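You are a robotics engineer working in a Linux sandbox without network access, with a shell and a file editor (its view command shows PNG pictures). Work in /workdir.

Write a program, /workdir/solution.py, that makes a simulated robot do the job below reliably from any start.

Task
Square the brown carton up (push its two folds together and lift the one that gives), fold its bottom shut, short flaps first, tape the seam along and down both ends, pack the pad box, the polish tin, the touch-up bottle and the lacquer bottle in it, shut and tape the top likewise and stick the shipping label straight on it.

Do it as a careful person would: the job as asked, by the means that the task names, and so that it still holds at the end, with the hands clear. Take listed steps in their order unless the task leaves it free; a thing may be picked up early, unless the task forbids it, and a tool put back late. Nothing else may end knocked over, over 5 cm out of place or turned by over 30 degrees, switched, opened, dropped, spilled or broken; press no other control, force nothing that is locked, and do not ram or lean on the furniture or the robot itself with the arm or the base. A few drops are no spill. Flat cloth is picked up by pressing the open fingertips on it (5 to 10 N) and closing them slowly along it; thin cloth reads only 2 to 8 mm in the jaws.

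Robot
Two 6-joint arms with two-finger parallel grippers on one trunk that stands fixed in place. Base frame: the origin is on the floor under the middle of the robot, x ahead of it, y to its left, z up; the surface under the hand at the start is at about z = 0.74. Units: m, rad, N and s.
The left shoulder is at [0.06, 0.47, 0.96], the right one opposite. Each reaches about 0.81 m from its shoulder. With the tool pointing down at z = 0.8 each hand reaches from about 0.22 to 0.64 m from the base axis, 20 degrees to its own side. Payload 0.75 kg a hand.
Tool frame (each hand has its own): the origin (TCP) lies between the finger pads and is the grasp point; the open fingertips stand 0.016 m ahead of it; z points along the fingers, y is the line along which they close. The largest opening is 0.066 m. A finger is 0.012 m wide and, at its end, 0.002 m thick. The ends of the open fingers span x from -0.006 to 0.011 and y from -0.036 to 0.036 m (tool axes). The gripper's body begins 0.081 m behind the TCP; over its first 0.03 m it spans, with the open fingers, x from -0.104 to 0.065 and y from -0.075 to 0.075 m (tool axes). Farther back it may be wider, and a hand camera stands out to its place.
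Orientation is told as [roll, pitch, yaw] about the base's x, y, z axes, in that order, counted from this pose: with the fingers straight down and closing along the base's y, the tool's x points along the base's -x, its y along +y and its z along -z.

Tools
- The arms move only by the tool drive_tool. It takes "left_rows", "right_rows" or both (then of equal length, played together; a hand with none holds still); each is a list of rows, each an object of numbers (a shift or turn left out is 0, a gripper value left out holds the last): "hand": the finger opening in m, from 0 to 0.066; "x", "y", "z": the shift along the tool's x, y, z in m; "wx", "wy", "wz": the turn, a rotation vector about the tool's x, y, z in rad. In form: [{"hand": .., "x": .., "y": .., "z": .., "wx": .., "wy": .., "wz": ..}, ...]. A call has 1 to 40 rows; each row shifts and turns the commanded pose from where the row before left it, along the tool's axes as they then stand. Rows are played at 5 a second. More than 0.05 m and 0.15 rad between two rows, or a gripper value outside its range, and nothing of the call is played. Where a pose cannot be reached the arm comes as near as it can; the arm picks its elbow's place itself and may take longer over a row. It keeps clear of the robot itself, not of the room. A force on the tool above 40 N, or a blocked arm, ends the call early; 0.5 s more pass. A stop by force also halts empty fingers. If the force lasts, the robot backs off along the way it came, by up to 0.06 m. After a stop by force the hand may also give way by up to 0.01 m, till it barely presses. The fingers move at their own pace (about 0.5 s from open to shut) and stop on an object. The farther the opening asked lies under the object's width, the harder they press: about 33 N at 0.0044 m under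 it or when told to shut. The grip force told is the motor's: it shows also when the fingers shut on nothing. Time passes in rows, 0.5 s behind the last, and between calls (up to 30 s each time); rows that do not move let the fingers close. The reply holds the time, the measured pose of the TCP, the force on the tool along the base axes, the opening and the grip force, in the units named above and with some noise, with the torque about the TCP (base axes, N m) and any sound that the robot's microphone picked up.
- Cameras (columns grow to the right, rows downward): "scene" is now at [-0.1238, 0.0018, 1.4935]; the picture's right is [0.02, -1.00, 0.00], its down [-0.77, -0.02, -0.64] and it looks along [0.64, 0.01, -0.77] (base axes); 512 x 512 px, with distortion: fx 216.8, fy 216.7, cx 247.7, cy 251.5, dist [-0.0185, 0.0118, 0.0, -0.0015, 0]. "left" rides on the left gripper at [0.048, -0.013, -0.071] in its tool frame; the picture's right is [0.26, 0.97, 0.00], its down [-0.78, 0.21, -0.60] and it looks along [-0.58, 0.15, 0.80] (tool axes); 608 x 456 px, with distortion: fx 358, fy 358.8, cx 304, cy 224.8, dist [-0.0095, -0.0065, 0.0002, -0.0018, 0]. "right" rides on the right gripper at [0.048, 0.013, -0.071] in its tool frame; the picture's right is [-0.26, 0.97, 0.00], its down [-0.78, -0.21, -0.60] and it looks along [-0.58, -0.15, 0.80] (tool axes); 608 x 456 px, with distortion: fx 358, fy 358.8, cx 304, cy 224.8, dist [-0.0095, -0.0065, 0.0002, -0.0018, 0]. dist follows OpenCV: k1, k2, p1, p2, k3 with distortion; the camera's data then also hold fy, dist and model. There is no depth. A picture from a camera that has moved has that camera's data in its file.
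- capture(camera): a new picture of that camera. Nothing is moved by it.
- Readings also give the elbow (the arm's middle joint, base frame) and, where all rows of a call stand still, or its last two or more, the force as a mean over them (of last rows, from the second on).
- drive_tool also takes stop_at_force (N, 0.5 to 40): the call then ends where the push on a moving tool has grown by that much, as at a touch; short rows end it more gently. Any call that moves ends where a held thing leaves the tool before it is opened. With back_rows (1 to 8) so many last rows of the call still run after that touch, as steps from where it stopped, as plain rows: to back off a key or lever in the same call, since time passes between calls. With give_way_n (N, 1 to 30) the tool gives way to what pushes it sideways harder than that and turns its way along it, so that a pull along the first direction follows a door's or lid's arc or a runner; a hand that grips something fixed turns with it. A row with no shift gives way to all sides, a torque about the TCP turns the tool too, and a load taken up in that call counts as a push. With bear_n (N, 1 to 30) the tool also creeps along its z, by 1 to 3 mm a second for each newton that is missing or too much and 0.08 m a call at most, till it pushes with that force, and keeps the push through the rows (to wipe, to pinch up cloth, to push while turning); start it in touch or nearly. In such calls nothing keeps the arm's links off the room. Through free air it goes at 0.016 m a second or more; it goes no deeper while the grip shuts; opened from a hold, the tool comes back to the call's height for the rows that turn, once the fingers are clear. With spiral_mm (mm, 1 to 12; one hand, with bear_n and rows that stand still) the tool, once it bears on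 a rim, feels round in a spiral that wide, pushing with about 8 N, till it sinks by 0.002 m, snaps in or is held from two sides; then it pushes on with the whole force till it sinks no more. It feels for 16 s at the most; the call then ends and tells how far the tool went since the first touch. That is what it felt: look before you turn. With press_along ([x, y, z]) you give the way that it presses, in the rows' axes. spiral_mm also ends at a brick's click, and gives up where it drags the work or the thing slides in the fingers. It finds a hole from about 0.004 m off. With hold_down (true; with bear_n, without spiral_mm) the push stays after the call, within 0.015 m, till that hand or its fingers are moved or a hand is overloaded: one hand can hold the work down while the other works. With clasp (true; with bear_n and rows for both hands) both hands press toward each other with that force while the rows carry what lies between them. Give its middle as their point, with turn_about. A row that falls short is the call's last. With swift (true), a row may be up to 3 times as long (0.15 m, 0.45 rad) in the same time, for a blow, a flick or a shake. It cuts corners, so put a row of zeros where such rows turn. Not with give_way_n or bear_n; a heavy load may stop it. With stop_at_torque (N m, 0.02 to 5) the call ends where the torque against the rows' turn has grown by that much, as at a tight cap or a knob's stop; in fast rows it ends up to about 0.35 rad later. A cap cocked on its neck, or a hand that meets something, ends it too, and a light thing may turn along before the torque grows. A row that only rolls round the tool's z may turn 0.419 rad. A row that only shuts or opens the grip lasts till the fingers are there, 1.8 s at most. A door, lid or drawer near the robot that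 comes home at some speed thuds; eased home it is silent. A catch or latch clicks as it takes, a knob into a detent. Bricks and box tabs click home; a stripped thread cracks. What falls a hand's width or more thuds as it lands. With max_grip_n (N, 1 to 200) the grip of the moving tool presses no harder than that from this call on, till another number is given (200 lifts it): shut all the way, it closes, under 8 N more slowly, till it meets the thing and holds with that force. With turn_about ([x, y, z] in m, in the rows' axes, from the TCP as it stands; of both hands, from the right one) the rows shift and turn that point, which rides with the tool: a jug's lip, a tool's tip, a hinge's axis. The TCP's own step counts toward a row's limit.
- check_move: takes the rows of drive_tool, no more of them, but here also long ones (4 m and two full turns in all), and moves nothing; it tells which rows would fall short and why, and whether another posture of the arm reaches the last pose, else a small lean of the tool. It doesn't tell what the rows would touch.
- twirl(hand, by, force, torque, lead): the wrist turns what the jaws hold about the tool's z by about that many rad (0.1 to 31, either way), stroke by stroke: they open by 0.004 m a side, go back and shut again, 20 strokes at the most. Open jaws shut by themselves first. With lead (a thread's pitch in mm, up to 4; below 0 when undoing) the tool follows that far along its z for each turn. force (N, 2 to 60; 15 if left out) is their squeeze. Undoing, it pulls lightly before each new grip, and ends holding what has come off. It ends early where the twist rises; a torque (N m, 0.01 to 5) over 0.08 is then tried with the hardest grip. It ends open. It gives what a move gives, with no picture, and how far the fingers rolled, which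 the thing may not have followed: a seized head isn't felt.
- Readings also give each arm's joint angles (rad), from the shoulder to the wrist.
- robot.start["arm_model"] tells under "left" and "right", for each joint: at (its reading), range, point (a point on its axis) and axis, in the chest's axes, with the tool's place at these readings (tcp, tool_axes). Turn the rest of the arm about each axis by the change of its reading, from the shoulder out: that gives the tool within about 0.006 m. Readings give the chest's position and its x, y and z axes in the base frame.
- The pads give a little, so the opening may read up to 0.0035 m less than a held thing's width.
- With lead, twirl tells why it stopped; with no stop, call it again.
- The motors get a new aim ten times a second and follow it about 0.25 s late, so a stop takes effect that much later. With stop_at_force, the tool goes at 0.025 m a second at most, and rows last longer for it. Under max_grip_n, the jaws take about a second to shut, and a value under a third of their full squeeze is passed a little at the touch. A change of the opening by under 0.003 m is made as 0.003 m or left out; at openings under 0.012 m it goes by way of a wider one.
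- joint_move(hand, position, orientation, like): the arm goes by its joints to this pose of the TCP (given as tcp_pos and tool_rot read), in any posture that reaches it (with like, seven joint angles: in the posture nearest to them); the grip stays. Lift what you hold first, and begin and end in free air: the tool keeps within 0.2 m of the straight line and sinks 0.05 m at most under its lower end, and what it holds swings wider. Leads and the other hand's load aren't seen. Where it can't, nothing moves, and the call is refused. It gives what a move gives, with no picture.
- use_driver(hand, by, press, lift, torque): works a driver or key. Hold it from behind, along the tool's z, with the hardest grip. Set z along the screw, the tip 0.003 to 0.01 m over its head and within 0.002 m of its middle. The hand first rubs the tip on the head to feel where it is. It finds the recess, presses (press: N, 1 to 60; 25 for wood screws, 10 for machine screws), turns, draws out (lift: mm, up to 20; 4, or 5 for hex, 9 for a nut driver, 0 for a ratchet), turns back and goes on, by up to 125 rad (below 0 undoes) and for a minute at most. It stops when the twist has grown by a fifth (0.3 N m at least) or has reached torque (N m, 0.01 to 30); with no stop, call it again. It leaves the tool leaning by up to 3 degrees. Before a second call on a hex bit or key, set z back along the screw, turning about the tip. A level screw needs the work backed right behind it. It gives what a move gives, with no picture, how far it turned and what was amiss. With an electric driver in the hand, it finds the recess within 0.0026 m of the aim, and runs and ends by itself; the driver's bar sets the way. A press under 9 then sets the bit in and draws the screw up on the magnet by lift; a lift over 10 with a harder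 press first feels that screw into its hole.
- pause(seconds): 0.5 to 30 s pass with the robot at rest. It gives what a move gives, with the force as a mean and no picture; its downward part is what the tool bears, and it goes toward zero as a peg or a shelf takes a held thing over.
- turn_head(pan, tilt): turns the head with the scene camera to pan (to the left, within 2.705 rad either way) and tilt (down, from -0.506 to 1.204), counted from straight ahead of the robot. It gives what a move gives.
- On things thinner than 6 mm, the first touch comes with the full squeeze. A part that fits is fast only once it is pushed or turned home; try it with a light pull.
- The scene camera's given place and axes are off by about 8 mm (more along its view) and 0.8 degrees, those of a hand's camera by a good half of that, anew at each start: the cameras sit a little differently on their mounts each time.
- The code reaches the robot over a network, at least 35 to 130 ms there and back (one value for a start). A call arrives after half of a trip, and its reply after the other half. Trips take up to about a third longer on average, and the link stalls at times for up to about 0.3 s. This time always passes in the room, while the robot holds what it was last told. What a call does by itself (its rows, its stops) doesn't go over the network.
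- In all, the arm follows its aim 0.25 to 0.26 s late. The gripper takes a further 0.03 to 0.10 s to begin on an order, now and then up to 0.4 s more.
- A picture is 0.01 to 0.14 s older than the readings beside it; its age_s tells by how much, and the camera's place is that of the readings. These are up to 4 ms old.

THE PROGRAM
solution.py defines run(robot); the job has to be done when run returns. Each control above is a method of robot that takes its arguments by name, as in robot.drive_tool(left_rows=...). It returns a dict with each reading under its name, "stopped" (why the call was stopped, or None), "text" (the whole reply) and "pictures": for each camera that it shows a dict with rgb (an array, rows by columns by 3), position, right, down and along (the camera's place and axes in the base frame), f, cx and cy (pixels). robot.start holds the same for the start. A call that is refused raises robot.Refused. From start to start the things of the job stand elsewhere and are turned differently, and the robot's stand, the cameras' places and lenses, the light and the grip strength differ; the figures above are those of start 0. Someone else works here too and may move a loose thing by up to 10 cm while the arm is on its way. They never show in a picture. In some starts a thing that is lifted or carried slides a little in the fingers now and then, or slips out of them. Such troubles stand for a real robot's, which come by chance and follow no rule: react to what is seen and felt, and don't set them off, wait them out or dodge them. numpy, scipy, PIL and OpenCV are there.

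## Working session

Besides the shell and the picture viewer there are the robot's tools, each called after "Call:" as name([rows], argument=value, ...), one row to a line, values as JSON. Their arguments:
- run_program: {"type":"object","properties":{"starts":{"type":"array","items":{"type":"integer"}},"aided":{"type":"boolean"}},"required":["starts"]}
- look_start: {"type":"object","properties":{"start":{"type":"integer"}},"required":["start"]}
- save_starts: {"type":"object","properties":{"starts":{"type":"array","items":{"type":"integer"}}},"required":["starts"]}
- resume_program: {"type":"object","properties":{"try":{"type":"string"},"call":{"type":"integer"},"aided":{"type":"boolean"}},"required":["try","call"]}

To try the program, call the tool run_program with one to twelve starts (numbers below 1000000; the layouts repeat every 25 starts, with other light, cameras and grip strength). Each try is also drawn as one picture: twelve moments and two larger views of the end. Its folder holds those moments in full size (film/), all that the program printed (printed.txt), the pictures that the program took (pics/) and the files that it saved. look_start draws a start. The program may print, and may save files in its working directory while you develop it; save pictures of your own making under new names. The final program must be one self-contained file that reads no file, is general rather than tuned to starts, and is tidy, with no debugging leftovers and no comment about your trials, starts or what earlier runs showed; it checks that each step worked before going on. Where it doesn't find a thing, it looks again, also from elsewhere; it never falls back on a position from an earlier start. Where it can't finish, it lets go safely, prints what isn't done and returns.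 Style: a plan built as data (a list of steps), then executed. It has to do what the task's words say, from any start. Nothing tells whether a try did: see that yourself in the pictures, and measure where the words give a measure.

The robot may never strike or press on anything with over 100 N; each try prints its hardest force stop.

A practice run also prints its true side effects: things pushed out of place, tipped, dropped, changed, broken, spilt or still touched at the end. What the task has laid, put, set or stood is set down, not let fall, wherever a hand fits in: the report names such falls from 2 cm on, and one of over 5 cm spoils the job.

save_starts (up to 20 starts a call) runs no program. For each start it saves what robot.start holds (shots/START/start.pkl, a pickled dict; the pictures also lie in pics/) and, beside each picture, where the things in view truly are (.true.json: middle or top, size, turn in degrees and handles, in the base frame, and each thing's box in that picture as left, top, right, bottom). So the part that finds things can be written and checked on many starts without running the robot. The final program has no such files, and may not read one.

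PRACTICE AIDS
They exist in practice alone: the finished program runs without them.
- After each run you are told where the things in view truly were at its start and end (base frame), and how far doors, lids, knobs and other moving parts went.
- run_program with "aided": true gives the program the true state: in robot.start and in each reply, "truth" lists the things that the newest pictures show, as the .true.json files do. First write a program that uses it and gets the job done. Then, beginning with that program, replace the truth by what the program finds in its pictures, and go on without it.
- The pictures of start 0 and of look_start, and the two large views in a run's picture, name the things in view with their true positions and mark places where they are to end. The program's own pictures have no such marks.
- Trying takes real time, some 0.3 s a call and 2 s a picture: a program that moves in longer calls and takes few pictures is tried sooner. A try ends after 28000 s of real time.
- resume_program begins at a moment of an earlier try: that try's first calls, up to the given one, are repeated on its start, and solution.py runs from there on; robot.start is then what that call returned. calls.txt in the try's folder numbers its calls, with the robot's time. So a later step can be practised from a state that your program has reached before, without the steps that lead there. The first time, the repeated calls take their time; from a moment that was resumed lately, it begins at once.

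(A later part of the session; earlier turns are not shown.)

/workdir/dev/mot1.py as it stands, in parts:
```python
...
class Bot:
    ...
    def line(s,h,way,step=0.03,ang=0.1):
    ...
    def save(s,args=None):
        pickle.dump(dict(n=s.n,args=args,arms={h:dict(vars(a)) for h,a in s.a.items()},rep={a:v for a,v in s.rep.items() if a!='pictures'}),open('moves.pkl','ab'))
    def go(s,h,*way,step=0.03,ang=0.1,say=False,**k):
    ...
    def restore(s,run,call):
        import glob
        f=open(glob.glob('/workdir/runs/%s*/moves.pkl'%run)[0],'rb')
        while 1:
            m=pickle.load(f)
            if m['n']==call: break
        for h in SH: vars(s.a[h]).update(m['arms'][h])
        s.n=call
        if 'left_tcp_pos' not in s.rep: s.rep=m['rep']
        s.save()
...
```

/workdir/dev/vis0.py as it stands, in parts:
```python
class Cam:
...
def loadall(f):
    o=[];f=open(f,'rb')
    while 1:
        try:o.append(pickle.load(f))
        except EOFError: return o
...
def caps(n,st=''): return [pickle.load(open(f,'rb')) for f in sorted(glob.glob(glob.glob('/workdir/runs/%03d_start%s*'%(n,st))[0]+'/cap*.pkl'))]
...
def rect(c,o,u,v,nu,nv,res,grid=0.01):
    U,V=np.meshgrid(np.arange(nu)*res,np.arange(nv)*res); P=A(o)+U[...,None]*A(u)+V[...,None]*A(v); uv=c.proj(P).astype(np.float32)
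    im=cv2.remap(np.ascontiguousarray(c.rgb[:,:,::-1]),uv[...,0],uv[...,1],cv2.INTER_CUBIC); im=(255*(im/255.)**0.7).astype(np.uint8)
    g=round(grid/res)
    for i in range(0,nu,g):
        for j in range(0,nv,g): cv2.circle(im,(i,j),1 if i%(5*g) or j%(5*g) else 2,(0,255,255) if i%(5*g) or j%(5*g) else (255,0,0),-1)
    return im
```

```bash
cd /workdir && sed -n '/^def run/,$p' runs/051_start1/solution.py; sed -n '/^def run/,$p' runs/041_start1/solution.py;  sed -n '/^def run/,$p' runs/040_start1/solution.py; sed -n '/^def run/,$p' runs/037_start1/solution.py; tail -5 runs/055_start1/calls.txt | cut -c1-150; python - <<'E'
import pickle
exec(open('dev/kin.py').read()); exec(open('dev/vis0.py').read())
m=loadall('runs/055_start1/moves.pkl')[-1]; print(m['n']); print([ (x['name'],list(x)) for x in caps(54)[-1]['truth']][:6])
print([x for x in caps(54)[-1]['truth'] if x['name'] in('brown carton','brown carton inside')])
E
```

```text
def run(robot):
    b=Bot(robot,DQ1); b.restore('046',98)
    for h in SH: b.show(h)
    b.cap('scene'); b.tt('start')
    c=A([.345,.02,.9115]); az=30
    cage(b,A([.3215,.08,.893]),90,c-0.0185*UP,az)
    def both(way): b.play({h:rows(b,h,[side_pose(h,c,az,*w) for w in way]) for h in SH})
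    b.play({h:swing(b,h,*side_pose(h,c,az,0,0.07,0.05)[:2]) for h in SH})
    both([(0,0.055,0.03),(0,0.045,0.015),(0,0.045,0.006),(0,0.045,0.002)]); b.settle('left','right'); b.cap('scene'); b.tt('touch')
    for a0 in range(0,90,15):
        both([(a,0.045,0,min(7,a*0.4)) for a in np.linspace(a0,a0+15,5)[1:]]); b.show('left'); b.show('right'); b.cap('scene'); b.tt('a%d'%(a0+15))
    b.wait(8)
    both([(a,0.045,0,np.interp(a,[45,90],[0,7])) for a in np.linspace(90,30,13)[1:]]+[(30,0.055,0.02),(30,0.07,0.05)]); b.cap('scene'); b.tt('rest')
def run(robot):
    b=Bot(robot,DQ1); b.restore('040',79); c=A([.3625,.053,.9115]); ax=azv(90.5)
    for A_ in ((130,120,110),(100,95,90),(85,80,75),(70,65,60)):
        b.play({h:rows(b,h,[short_pose(h,c,ax,a,0.03,20,0.002,0) for a in A_]) for h in SH}); b.tt(A_[-1])
    b.go2([(b.L.p+[0,0.02,0.1],b.L.R)],[(b.Rt.p+[0,-0.02,0.1],b.Rt.R)],step=0.015); b.cap('scene'); b.tt('off'); b.wait(10); b.tt('later')
def run(robot):
    b=Bot(robot,DQ1); b.restore('039',75); c=A([.3625,.053,.9115]); ax=azv(90.5)
    b.L.trim[:]=0; b.Rt.trim[:]=0
    b.play({'left':rows(b,'left',[short_pose('left',c,ax,a,r,l,0,5) for a,r,l in ((135,0.03,15),(140,0.028,11),(145,0.026,7),(150,0.025,4),(155,0.025,2),(160,0.025,0))]),'right':rows(b,'right',[short_pose('right',c,ax,135,0.03,15+i*3,0,3) for i in range(4)])})
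    b.show('left'); b.show('right'); b.tt('deep'); b.cap('scene')
    b.wait(30); b.tt('30'); b.wait(30); b.tt('60')
    for A_ in ((130,120,110),(100,95,90),(85,80,75),(70,65,60)):
        b.play({h:rows(b,h,[short_pose(h,c,ax,a,0.03,20,0.002,0) for a in A_]) for h in SH}); b.tt(A_[-1])
    b.go2([(b.L.p+[0,0.02,0.1],b.L.R)],[(b.Rt.p+[0,-0.02,0.1],b.Rt.R)],step=0.015); b.cap('scene'); b.tt('off'); b.wait(10); b.tt('later')
def run(robot):
    b=Bot(robot,DQ1); b.restore('032',46)
    b.by('right',[0,-0.06,0.03])
    turn_box(b,A([.355,.093,.84]),azv(91),10,A([.36+.027,.05,.86]),azv(90),100,0.93,F=5)
    b.wait(3); b.tt('later')
157 475.3 s drive_tool
158 476.3 s drive_tool
159 482.0 s drive_tool
160 483.4 s drive_tool
161 485.3 s drive_tool
161
[('brown carton', ['name', 'centre', 'size', 'yaw', 'tilt', 'foot_top_z']), ('pad box', ['name', 'centre', 'size', 'yaw', 'tilt', 'foot_top_z']), ('brown carton inside', ['name', 'top', 'size', 'yaw']), ('polish tin', ['name', 'centre', 'size', 'yaw', 'tilt', 'foot_top_z']), ('touch-up bottle', ['name', 'centre', 'size', 'yaw', 'tilt', 'foot_top_z']), ('lacquer bottle', ['name', 'centre', 'size', 'yaw', 'tilt', 'foot_top_z'])]
[{'name': 'brown carton', 'centre': [0.319, 0.031, 0.861], 'size': [0.2, 0.101, 0.004], 'yaw': -88.0, 'tilt': 90, 'foot_top_z': [0.811, 0.912]}, {'name': 'brown carton inside', 'top': [0.391, 0.033, 0.906], 'size': [0.188, 0.128], 'yaw': -88.0}]
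```

```bash
cd /workdir && sed -n '/^def run/,$p' runs/046_start1/solution.py;  sed -n '/^def run/,$p' runs/039_start1/solution.py; sed -n '/^def run/,$p' runs/038_start1/solution.py; cut -c1-200 runs/046_start1/printed.txt | head -40; cut -c1-200 runs/039_start1/printed.txt | head -12
```

```text
def run(robot):
    b=Bot(robot,DQ1); b.restore('041',86)
    b.go2([(b.L.p+[0,0.12,0.0],b.L.R)],[(b.Rt.p+[0,-0.12,0.0],b.Rt.R)])
    turn_box(b,A([.3595,.052,.865]),azv(89),15,A([.32,.08,.865]),azv(90),15,0.875,F=5)
    t=b.truth()['c']; ax=azv(t['yaw']+180); c=A(t['centre'])+np.cross(ax,UP)*0.0715; c[2]=0.9115; print(c)
    b.go2([(b.L.p+[0,0,0.1],b.L.R)],[(b.Rt.p+[0,0,0.1],b.Rt.R)])
    def both(way): b.play({h:rows(b,h,[long_pose(h,c,ax,*w) for w in way]) for h in SH})
    b.play({h:swing(b,h,*long_pose(h,c+0.04*UP+SG[h]*-ax*0.06,ax,0,0.05,0.012)[:2]) for h in SH}); b.go2([long_pose('left',c,ax,0,0.05,0.012)[:3]],[long_pose('right',c,ax,0,0.05,0.012)[:3]],step=0.02); b.cap('scene'); b.tt('ready')
    both([(0,0.05,0.005),(0,0.05,0)])
    for a0,a1 in ((5,15),(20,30),(35,45),(50,60),(65,75),(80,90)):
        both([(a,0.05,0,min(a/3,6)) for a in range(a0,a1+1,5)]); b.show('left'); b.show('right'); b.tt(a1)
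        if a1<90: b.settle('left','right',n=1,tol=0.003)
        b.cap('scene'); b.tt(a1)
    b.wait(10); b.tt('held'); print(b.L.trim,b.Rt.trim);  b.L.trim[:]=0; b.Rt.trim[:]=0
    both([(a,0.05,g,f) for a,g,f in ((85,0.001,4),(80,0.002,3),(70,0.004,2),(60,0.006,0),(50,0.008,0),(45,0.02,0),(45,0.04,0))]); b.cap('scene'); b.tt('off')
    b.go2([(b.L.p+[0,0.1,0.06],b.L.R)],[(b.Rt.p+[0,-0.1,0.06],b.Rt.R)])
    pick_gun(b)
def run(robot):
    b=Bot(robot,DQ1); b.restore('038',71); c=A([.3625,.052,.9115]); ax=azv(90.5)
    b.push(left=[0,0,0],right=[0,0,0],n=2); b.settle('left','right'); b.show('left'); b.show('right'); b.tt('135'); b.wait(15); b.tt('held')
    b.L.trim[:]=0; b.Rt.trim[:]=0
    b.go2([(b.L.p+[0,-0.01,0.03],b.L.R),(b.L.p+[0,0.02,0.12],b.L.R)],[(b.Rt.p+[0,0.01,0.03],b.Rt.R),(b.Rt.p+[0,-0.02,0.12],b.Rt.R)],step=0.015); b.cap('scene'); b.tt('off')
    def both(way): b.play({h:rows(b,h,[long_pose(h,c,ax,*w) for w in way]) for h in SH})
    pre={h:long_pose(h,c+0.06*UP,ax,0,0.05,0.02) for h in SH}
    b.go2([pre['left'][:2]],[pre['right'][:2]]); b.go2([long_pose('left',c,ax,0,0.05,0.02)[:2]],[long_pose('right',c,ax,0,0.05,0.02)[:2]],step=0.02); b.cap('scene'); b.tt('ready')
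    both([(0,0.05,0.008)]+[(a,0.05,0,min(a/30,1)) for a in range(0,46,5)]); b.show('left'); b.show('right'); b.cap('scene'); b.tt(45)
    both([(a,np.interp(a,[45,90],[0.05,0.045]),0,1+(a>85)*2) for a in range(50,91,5)]); b.settle('left','right'); b.show('left'); b.show('right'); b.cap('scene'); b.tt(90)
    b.wait(10); b.tt('held'); b.L.trim[:]=0; b.Rt.trim[:]=0
    both([(a,0.045,g,0) for a,g in ((80,0.002),(70,0.004),(60,0.006),(50,0.008),(45,0.02),(45,0.05))]); b.cap('scene'); b.tt('off')
    b.go2([(b.L.p+[0,0.1,0.06],b.L.R)],[(b.Rt.p+[0,-0.1,0.06],b.Rt.R)])
    pick_gun(b)
def run(robot):
    b=Bot(robot,DQ1); b.restore('037',59); c=A([.3645,.0505,.9115]); ax=azv(91)
    def both(way): b.play({h:rows(b,h,[short_pose(h,c,ax,*w) for w in way]) for h in SH})
    def lean(a): return np.interp(a,[0,90,135],[55,30,15])
    b.play({h:[(q,0.0) for q,_ in swing(b,h,*short_pose(h,c,ax,0,0.05,55,0.03)[:2])] for h in SH}); b.cap('scene'); b.tt('ready')
    both([(0,0.05,55,g) for g in (0.015,0.005)]+[(a,0.05,lean(a),0,min(a/30,1.5)) for a in range(0,46,5)]); b.show('left'); b.show('right'); b.cap('scene'); b.tt(45)
    both([(a,np.interp(a,[45,90],[0.05,0.04]),lean(a),0,1.5) for a in range(50,91,5)]); b.show('left'); b.show('right'); b.cap('scene'); b.tt(90)
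    both([(90,0.04,30,g) for g in (0.01,0.02,0.04,0.06)]); b.cap('scene'); b.tt('off')
    both([(90,0.04,30,g) for g in (0.04,0.025,0.01,0)]+[(a,np.interp(a,[90,135],[0.04,0.03]),lean(a),0,1.5) for a in range(95,111,5)]); b.show('left'); b.show('right'); b.cap('scene'); b.tt(110)
    both([(a,np.interp(a,[90,135],[0.04,0.03]),lean(a),0,1.5) for a in range(115,136,5)]); b.show('left'); b.show('right'); b.cap('scene'); b.tt(135)
    b.go2([(b.L.p+[0,0.02,0.08],b.L.R)],[(b.Rt.p+[0,-0.02,0.08],b.Rt.R)],step=0.01); b.cap('scene'); b.tt('off')
 #89 l [0.365 0.172 0.867] e [ 2.3  0.8 -0.9] [ 0.4 -0.1  0.4] F [-2.  9.  3.] o 0.0658
 #89 r [ 0.36  -0.069  0.866] e [ 1.5 -1.8 -1.8] [-0.2  0.  -0.4] F [ -9. -14.   8.] o 0.066
  T#90 clasped lb=85 lw=89 rb=84 rw=89 c [0.29, 0.053, 0.861] y-91 t90
  T#92 lifted lb=85 lw=89 rb=84 rw=89 c [0.288, 0.053, 0.871] y-91 t90
 #93 l [0.321 0.2   0.877] e [-0.1  0.1 -0.6] [ 0.3 -0.1 -0.4] F [  6.   3. -10.] o 0.0658
 #93 r [ 0.324 -0.042  0.875] e [ 3.3 -2.2 -2.3] [-0.1 -0.2 -0.7] F [  7.  -2. -11.] o 0.0658
  T#94 turned lb=85 lw=87 rb=84 rw=87 c [0.25, 0.08, 0.871] y-88 t90
  T#96 down lb=85 lw=88 rb=84 rw=88 c [0.249, 0.081, 0.862] y-89 t90
  T#98 free lb=85 lw=89 rb=84 rw=89 c [0.25, 0.08, 0.861] y-90 t90
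[0.3215 0.08   0.9115]
LIMIT right [ 1.47  0.3   1.54  2.54 -0.94 -3.07]
LIMIT right [ 1.47  0.36  1.49  2.53 -0.94 -3.07]
LIMIT right [ 1.47  0.41  1.43  2.53 -0.94 -3.06]
LIMIT right [ 1.48  0.47  1.37  2.53 -0.94 -3.06]
  T#102 ready lb=85 lw=89 rb=83 rw=89 c [0.188, 0.073, 0.851] y-83 t65
LIMIT right [ 1.46  0.48  1.36  2.54 -0.94 -3.08]
LIMIT right [ 1.45  0.48  1.36  2.54 -0.93 -3.09]
LIMIT right [ 1.44  0.48  1.35  2.57 -0.93 -3.11]
LIMIT right [ 1.42  0.48  1.34  2.6  -0.93 -3.14]
   > 104 right hand out of reach, approached as far as the arm can: row 2 (row 2: joint 6 at its end (1 is at the shoulder); short by 0.013 m and 0.017 rad)
 #104 l [0.41  0.079 0.964] e [-4.3 -6.   2.6] [ 0.1  1.1 -1.4] F [ 17. -13.   1.] o 0.0499
 #104 r [0.226 0.074 0.959] e [-3.  -1.6 -2.5] [ 0.5 -2.5 -0.8] F [ -2. -12.   0.] o 0.0499
  T#104 15 lb=85 lw=89 rb=83 rw=89 c [0.196, 0.074, 0.854] y-83 t69
   > 105 right hand out of reach, approached as far as the arm can: row 1 (row 1: joint 6 at its end (1 is at the shoulder); short by 0.005 m and 0.052 rad)
  T#106 15 lb=85 lw=89 rb=83 rw=89 c [0.195, 0.074, 0.854] y-83 t69
   > 107 right hand out of reach, approached as far as the arm can: row 2 (row 2: joint 6 at its end (1 is at the shoulder); short by 0.005 m and 0.017 rad)
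 #107 l [0.404 0.084 0.958] e [ 2.1 -0.3 -0.5] [ 0.4  1.2 -0.2] F [ 20. -14.   1.] o 0.0499
 #107 r [0.232 0.075 0.959] e [-9.6 -0.3 -0.2] [ 1.5 -4.5 -1.3] F [2. 5. 2.] o 0.0499
  T#107 30 lb=85 lw=89 rb=83 rw=89 c [0.198, 0.075, 0.855] y-83 t71
   > 108 right hand out of reach, approached as far as the arm can: row 1 (row 1: joint 6 at its end (1 is at the shoulder); short by 0.008 m and 0.087 rad)
  T#109 30 lb=85 lw=89 rb=83 rw=89 c [0.197, 0.074, 0.855] y-83 t70
   > 110 right hand out of reach, approached as far as the arm can: row 2 (row 2: joint 6 at its end (1 is at the shoulder); short by 0.004 m and 0.017 rad)
 #110 l [0.395 0.088 0.955] e [4.5 3.4 0.8] [-0.2  0.8  0. ] F [ 17. -12.   1.] o 0.0499
 #110 r [0.232 0.075 0.953] e [-20.3  -0.3  -0.3] [ 2.  -6.7 -1.1] F [ 1. 12.  2.] o 0.0499
  T#110 45 lb=85 lw=89 rb=83 rw=89 c [0.197, 0.074, 0.855] y-83 t70
   > 111 right hand out of reach, approached as far as the arm can: row 1 (row 1: joint 6 at its end (1 is at the shoulder); short by 0.011 m and 0.07 rad)
  T#112 45 lb=85 lw=89 rb=83 rw=89 c [0.197, 0.074, 0.854] y-83 t70
   > 113 right hand out of reach, approached as far as the arm can: row 2 (row 2: joint 6 at its end (1 is at the shoulder); short by 0.003 m and 0.017 rad)
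 #113 l [0.387 0.09  0.949] e [5.5 5.1 3.2] [ 0.3  1.  -0.2] F [ 16. -12.  -0.] o 0.0499
 #113 r [0.234 0.076 0.95 ] e [-27.5   0.2   4. ] [ 2.7 -8.6 -1.1] F [ 2. 14.  0.] o 0.0499
 #74 l [0.369 0.131 0.911] e [6.1 4.4 2.5] [-0.4 -0.2  0.8] F [-4. 16.  8.] o 0.0
 #74 r [ 0.372 -0.029  0.91 ] e [ 6.6 -3.   1.6] [ 0.3 -0.4 -0.2] F [ 9.  1. 11.] o 0.0
  T#74 135 lb=129 lw=88 rb=138 rw=88 c [0.291, 0.053, 0.862] y-90 t90
  T#75 held lb=129 lw=88 rb=139 rw=88 c [0.291, 0.053, 0.862] y-90 t90
  T#77 off lb=78 lw=88 rb=84 rw=88 c [0.292, 0.054, 0.861] y-90 t90
  T#80 ready lb=78 lw=88 rb=84 rw=88 c [0.292, 0.054, 0.861] y-90 t90
 #81 l [0.425 0.091 0.974] e [21.3 15.  10.1] [-0.7 -1.9  2.9] F [19. -3.  4.] o 0.0
 #81 r [0.308 0.033 0.968] e [-14.    4.9   3.8] [ 0.3 -0.   1.8] F [-15. -15.   4.] o 0.0
  T#82 45 fb=13 kb=18 lb=78 lw=89 rb=84 rw=89 c [0.305, 0.029, 0.862] y-69 t90
Traceback (most recent call last):
```

```bash
cd /workdir && python - <<'E'
import cv2,numpy as np
ims=[]
for s in range(25):
    im=cv2.imread('shots/%d/pics/000_scene.png'%s)[130:340,60:512].copy(); im=cv2.resize(im,None,fx=.8,fy=.8,interpolation=cv2.INTER_AREA); cv2.putText(im,str(s),(3,14),0,.5,(0,255,255)); ims.append(im)
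cv2.imwrite('/tmp/m.png',np.vstack([np.hstack(ims[i:i+5]) for i in range(0,25,5)]))
E
cat dev/cal.py; sed -n '/^def run/,$p' runs/009_start1/solution.py | head -30; sed -n '/^def run/,$p' runs/008_start1/solution.py | head -30
```

```text
exec(open('/workdir/dev/kin.py').read()); exec(open('/workdir/dev/vis0.py').read())
from scipy.optimize import least_squares
from scipy.ndimage import map_coordinates
def calib_run(n,st):
    C=caps(n,st); t={x['name']:x for d in C for x in d['truth']}
    yaw=np.radians(t['brown carton inside']['yaw']+90)
    bw=A(t['brown carton back wall']['centre']); lw=A(t['brown carton left wall']['centre'])
    a=A(t['brown carton back bottom flap']['centre']); c=A(t['brown carton back top flap']['centre'])
    yaw=np.arctan2(*(c-a)[[1,0]]); 
    O=((bw+Rz(yaw)@[0,.1,0])+(lw-Rz(yaw)@[0,.07,0]))/2; O[2]=0.74
    W=lambda P:A(P)@Rz(yaw).T+O
    # groups of alternative 3D edges (outermost wins), outward dir
    E=[]
    for s in(1,-1):
        E.append(([( [s*.121,-.19,z],[s*.121,-.01,z]) for z in(.0125,.0095)]+[([s*.1175,-.19,.004],[s*.1175,-.01,.001])],[s,0,0],'sil'))
        E.append(([( [s*.121,.01,z],[s*.121,.13,z]) for z in(.0,.003)]+[([s*.1175,.01,.0118],[s*.1175,.13,.0075])],[s,0,0],'sil'))
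        E.append(([([s*.06,.0015,.011],[s*.11,.0015,.011])],[0,1,0],'slit'))
    E.append(([([-.04,-.2,z],[.04,-.2,z]) for z in(.005,.0125)],[0,-1,0],'sil'))
    E.append(([([-.04,.14,z],[.04,.14,z]) for z in(.0,.007)],[0,1,0],'sil'))
    out=[]
    for d in C:
        cam=Cam(d['pic']); im=cv2.GaussianBlur(cam.rgb.astype(np.float32),(0,0),0.8); br=(im[...,0]-im[...,2])/(im.sum(-1)+30)*3; lum=im.mean(-1)
        dark=(lum<75)&(br<0.25); dark=cv2.morphologyEx(dark.astype(np.uint8),cv2.MORPH_OPEN,np.ones((11,11))); dark=cv2.dilate(dark,np.ones((9,9)))
        x=np.zeros(6); piv=O
        def P(x): R=rv2R(x[:3]); return cam.p+x[3:],R@cam.R
        for rng in(45,30,16,8,5,4):
            p,R=P(x); pts=[];nr=[];tg=[]
            for alts,o,kind in E:
                m=24 if kind=='sil' and abs(o[0]) else 12
                T=np.linspace(0,1,m)[:,None]; Q=A([W(A(a)+(A(b)-A(a))*T) for a,b in alts])
                U=cam.proj(Q,p,R); tn=U[0,-1]-U[0,0]; nn=unit([-tn[1],tn[0]])
                if nn@(cam.proj(Q[0,0]+Rz(yaw)@A(o)*0.002,p,R)-U[0,0])<0: nn=-nn
                k=np.argmax(U@nn,0); Q=Q[k,np.arange(m)]; U=U[k,np.arange(m)]
                s=np.arange(-rng,rng+.1,0.5)
                for q,u in zip(Q,U):
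                    S=u+s[:,None]*nn
                    if not(3<u[0]<lum.shape[1]-4 and 3<u[1]<lum.shape[0]-4): continue
                    if kind=='sil':
                        g=-np.gradient(map_coordinates(br,S.T[::-1],order=1,mode='nearest')); th=0.02
                    else:
                        v=map_coordinates(lum,S.T[::-1],order=1,mode='nearest'); g=cv2.GaussianBlur((v.max()-v)[None],(0,0),2)[0]; th=30
                    i=np.argmax(g)
                    if g[i]<th or i in(0,len(s)-1): continue
                    v=S[i]; vi=np.clip(v.astype(int),0,A(lum.shape[::-1])-1)
                    if dark[vi[1],vi[0]]: continue
                    pts.append(q);nr.append(nn);tg.append(v)
            pts,nr,tg=A(pts),A(nr),A(tg)
            f=lambda x:np.r_[((cam.proj(pts,*P(x))-tg)*nr).sum(1),x[:3]/0.06*rng/4,x[3:]/0.012*rng/4]
            r=least_squares(f,x,loss='cauchy',f_scale=max(rng/6,0.7),x_scale=[.01]*3+[.003]*3); x=r.x
        res=r.fun[:-6]; p,R=P(x)
        out.append(dict(cam=d['cam'],rep=d['rep'],p0=cam.p,R0=cam.R,p=p,R=R,n=int((abs(res)<1.5).sum()),N=len(res),pts=pts[abs(res)<2],nr=nr[abs(res)<2],tg=tg[abs(res)<2],c=cam))
    return out
if __name__=='__main__':
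  for st in(1,2):
    o=calib_run(8,st); pickle.dump([{k:v for k,v in x.items() if k!='c'}|dict(intr=(x['c'].f,x['c'].c,x['c'].dist)) for x in o],open('/tmp/cal%d.pkl'%st,'wb'))
    for x in o[:8]+o[23:30]:
        h=x['cam']
        if h=='scene': print(np.round((x['p']-x['p0'])*1000),np.round(np.degrees(R2rv(x['R']@x['R0'].T)),1),x['n']); continue
        pt,Rt=pose(x['rep'],h); dR=x['R']@x['R0'].T; tcp=x['p']+dR@(pt-x['p0'])
        print(h[0],np.round(q6(x['rep'],h),1),'tcp err',np.round((tcp-pt)*1000),'rot base',np.round(np.degrees(R2rv(dR)),1),'tool',np.round(np.degrees(Rt.T@R2rv(dR)),1),x['n'],x['N'])
def run(robot):
    b=Bot(robot); rng=np.random.default_rng(2)
    b.go2([([0.3,0.3,1.0],D())],[([0.3,-0.3,1.0],D())],say=False)
    out=[]
    for k in range(10):
        while 1:
            p=A([rng.uniform(.27,.55),rng.uniform(.17,.4),rng.uniform(.92,1.05)]); e=[rng.uniform(-30,30),rng.uniform(-45,10),rng.uniform(-60,20)]
            q=ik('left',p,D(*e))
            if margin(q)>0.25 and q[4]>0.4 and abs(q[3])<1.4 and q[2]>0.6: break
        b.go2([(p,D(*e))],[(p*[1,-1,1],D(-e[0],e[1],-e[2]))],say=False)
        for j in range(5):
            sg=rng.choice([-1,1],6); n=[4,4,8,4,4][j]; v=[0.012,0.012,0.006,0.025,0.012][j]
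            tr={h:[fk(h,q+sg*v*i)+(None,) for i in range(1,n+1)] for h in SH}; q=q+sg*v*n
            b.play(tr)
            r={h:(q.copy(),sg,v,ik(h,*pose(b.rep,h))-q,b.rep[h+'_ft_force'],b.rep[h+'_ft_torque']) for h in SH}
            if j==4:
                b.wait(2); r['after']={h:ik(h,*pose(b.rep,h))-q for h in SH}
            out.append(r)
    pickle.dump(out,open('servo.pkl','wb'))
def run(robot):
    b=Bot(robot); rng=np.random.default_rng(1)
    t=b.truth(); C=(A(t['c_back_wall']['centre'])+A(t['c_left_wall']['centre']))/2
    home={'left':([0.25,0.42,1.05],D(0,0,0)),'right':([0.25,-0.42,1.05],D(0,0,0))}
    b.go2([home['left']],[home['right']],say=False)
    b.cap('scene')
    for h in ('left','right'):
        n=0; qp=q6(b.rep,h); tries=0
        while n<22:
            tries+=1
            el=np.radians(rng.uniform(40,88)); az=rng.uniform(-np.pi,np.pi); dr=A([np.cos(el)*np.cos(az),np.cos(el)*np.sin(az),-np.sin(el)])
            a=rng.uniform(-np.pi,np.pi); e1=unit(np.cross(dr,[0.01,0.02,1])); e2=np.cross(dr,e1)
            p,R=look_pose(h,C+[rng.uniform(-.02,.02),rng.uniform(-.03,.03),0],dr,rng.uniform(0.25,0.36),e1*np.cos(a)+e2*np.sin(a))
            q=ik(h,p,R)
            if margin(q)<0.15 or q[4]<0.3 or abs(q[3])>1.5 or abs(q[5])>2.3 or p[0]<0.24 or p[2]<0.9 or R[2,2]>-0.15 or q[2]<0.5: continue
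            if np.abs(q-qp).max()>1.5: continue
            m=int(np.ceil(max(np.abs(q-qp).max()/0.06,4)))
            way=[fk(h,qp+(q-qp)*i/m) for i in range(1,m+1)]
            if min(w[0][2] for w in way)<0.88: continue
            b.go(h,*way,way[-1],say=False); b.cap(h); qp=q; n+=1
            if n%4==0:
                for k in range(3):
                    d=rng.normal(size=3)*0.004; b.go(h,(b.cmd[h][0]+d,b.cmd[h][1]),say=False)
                b.go(h,(p,R),say=False)
        b.go(h,home[h],say=False)
```

View /tmp/m.png

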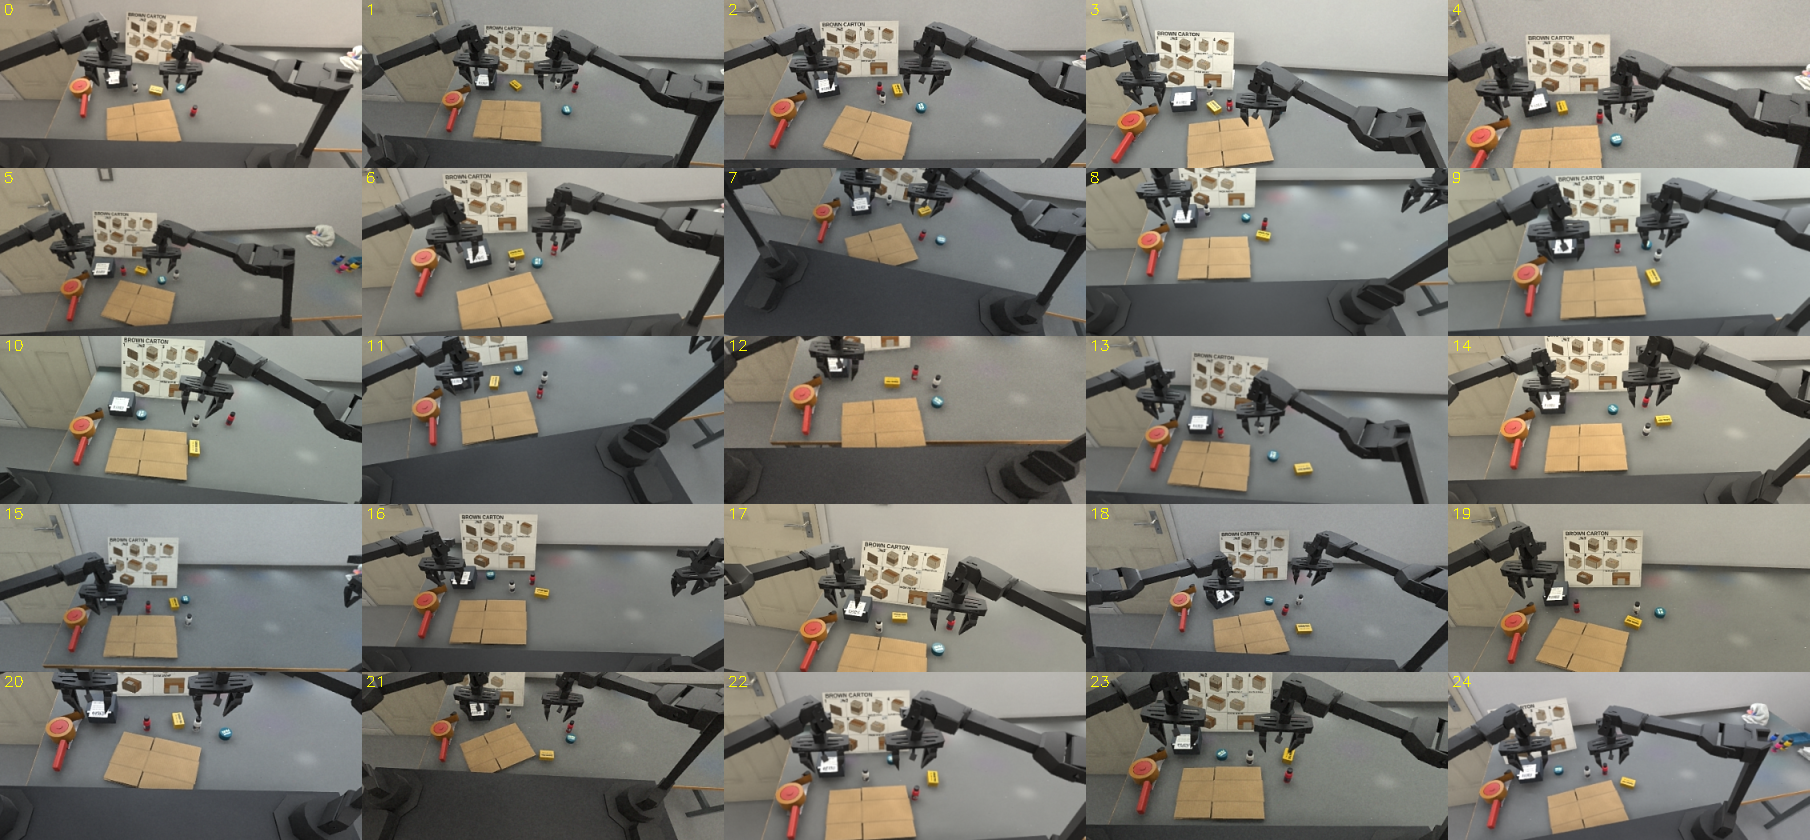

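```bash
cd /workdir && cat > /tmp/t.py <<'E'
exec(open('dev/kin.py').read()); exec(open('dev/vis0.py').read())
ims=[]
for s in range(25):
    st=pickle.load(open('shots/%d/start.pkl'%s,'rb')); c=Cam(st['pictures']['scene'])
    im=rect(c,[.85,.75,.74],[0,-1,0],[-1,0,0],340,160,.005,grid=.1)
    cv2.line(im,(0,130),(340,130),(255,0,0)); cv2.putText(im,str(s),(3,14),0,.5,(0,255,255)); ims.append(im)
    print(s,np.round(c.p,2),st['head pan, tilt'] if 'head pan, tilt' in st else '',np.round(st['left_tcp_pos'],2),np.round(st['right_tcp_pos'],2),np.round(st['chest position'],3),end=' | ')
cv2.imwrite('/tmp/m.png',np.vstack([np.hstack(ims[i:i+5]) for i in range(0,25,5)]))
E
python /tmp/t.py
```

```text
0 [-0.12  0.    1.49] [0.021, 0.88] [0.26 0.12 1.08] [ 0.33 -0.11  1.  ] [-0.   -0.    0.96] | 1 [-0.12  0.01  1.49] [0.065, 0.883] [0.31 0.17 1.07] [ 0.34 -0.1   1.04] [-0.   -0.    0.96] | 2 [-0.12  0.    1.5 ] [0.007, 0.827] [0.37 0.19 1.02] [ 0.32 -0.15  1.04] [ 0.   -0.    0.96] | 3 [-0.12  0.01  1.51] [0.096, 0.714] [0.38 0.36 1.  ] [ 0.35 -0.01  0.96] [ 0.   -0.    0.96] | 4 [-0.12 -0.    1.51] [-0.045, 0.723] [0.36 0.21 1.03] [ 0.33 -0.11  1.02] [-0.    0.    0.96] | 5 [-0.12 -0.01  1.5 ] [-0.068, 0.805] [0.34 0.24 1.06] [ 0.34 -0.08  1.  ] [-0.    0.    0.96] | 6 [-0.12 -0.01  1.5 ] [-0.072, 0.862] [0.33 0.12 1.02] [ 0.38 -0.18  0.99] [ 0.   -0.    0.96] | 7 [-0.14  0.01  1.48] [0.223, 1.124] [0.37 0.19 1.  ] [ 0.35 -0.07  1.01] [-0.    0.    0.96] | 8 [-0.13 -0.    1.48] [-0.024, 1.026] [0.31 0.17 1.07] [ 0.36 -0.68  1.04] [-0.   -0.    0.96] | 9 [-0.12 -0.    1.49] [-0.045, 0.873] [0.28 0.08 1.06] [ 0.36 -0.21  1.01] [-0.   -0.    0.96] | 10 [-0.13  0.01  1.49] [0.12, 0.897] [0.29 0.75 1.07] [ 0.34 -0.08  1.03] [0.   0.   0.96] | 11 [-0.14 -0.01  1.48] [-0.175, 1.061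] [0.34 0.08 0.97] [ 0.3  -0.74  1.06] [-0.    0.    0.96] | 12 [-0.13  0.    1.48] [0.002, 1.037] [0.34 0.1  1.02] [ 0.29 -0.74  0.98] [ 0.   -0.    0.96] | 13 [-0.12  0.01  1.5 ] [0.066, 0.822] [0.38 0.29 1.02] [ 0.35 -0.04  1.01] [-0.   -0.    0.96] | 14 [-0.13 -0.    1.49] [-0.033, 0.92] [0.39 0.14 0.97] [ 0.31 -0.17  1.06] [ 0.   -0.    0.96] | 15 [-0.12  0.    1.5 ] [0.021, 0.782] [0.32 0.16 1.03] [ 0.34 -0.7   1.06] [-0.    0.    0.96] | 16 [-0.12  0.    1.49] [0.019, 0.89] [0.36 0.26 0.99] [ 0.38 -0.64  0.95] [0.   0.   0.96] | 17 [-0.12  0.02  1.51] [0.197, 0.74] [0.41 0.22 0.99] [ 0.33 -0.11  1.03] [ 0.   -0.    0.96] | 18 [-0.12  0.    1.5 ] [0.054, 0.848] [0.34 0.08 0.97] [ 0.43 -0.26  1.01] [0.   0.   0.96] | 19 [-0.12  0.01  1.5 ] [0.061, 0.752] [0.35 0.23 1.08] [ 0.36 -0.67  1.02] [-0.   -0.    0.96] | 20 [-0.13  0.    1.48] [0.021, 1.038] [0.31 0.17 1.05] [ 0.32 -0.16  1.04] [ 0.   -0.    0.96] | 21 [-0.14  0.    1.48] [0.059, 1.079] [0.33 0.13 1.01] [ 0.38 -0.16  0.97] [-0.    0.    0.96] | 22 [-0.12 -0.01  1.5 ] [-0.061, 0.81] [0.34 0.1  1.04] [ 0.32 -0.15  1.06] [ 0.   -0.    0.96] | 23 [-0.12  0.    1.49] [0.007, 0.899] [0.31 0.17 1.07] [ 0.33 -0.11  1.03] [ 0.   -0.    0.96] | 24 [-0.12 -0.02  1.5 ] [-0.19, 0.84] [0.33 0.12 1.05] [ 0.32 -0.14  1.02] [0.   0.   0.96] | 
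```

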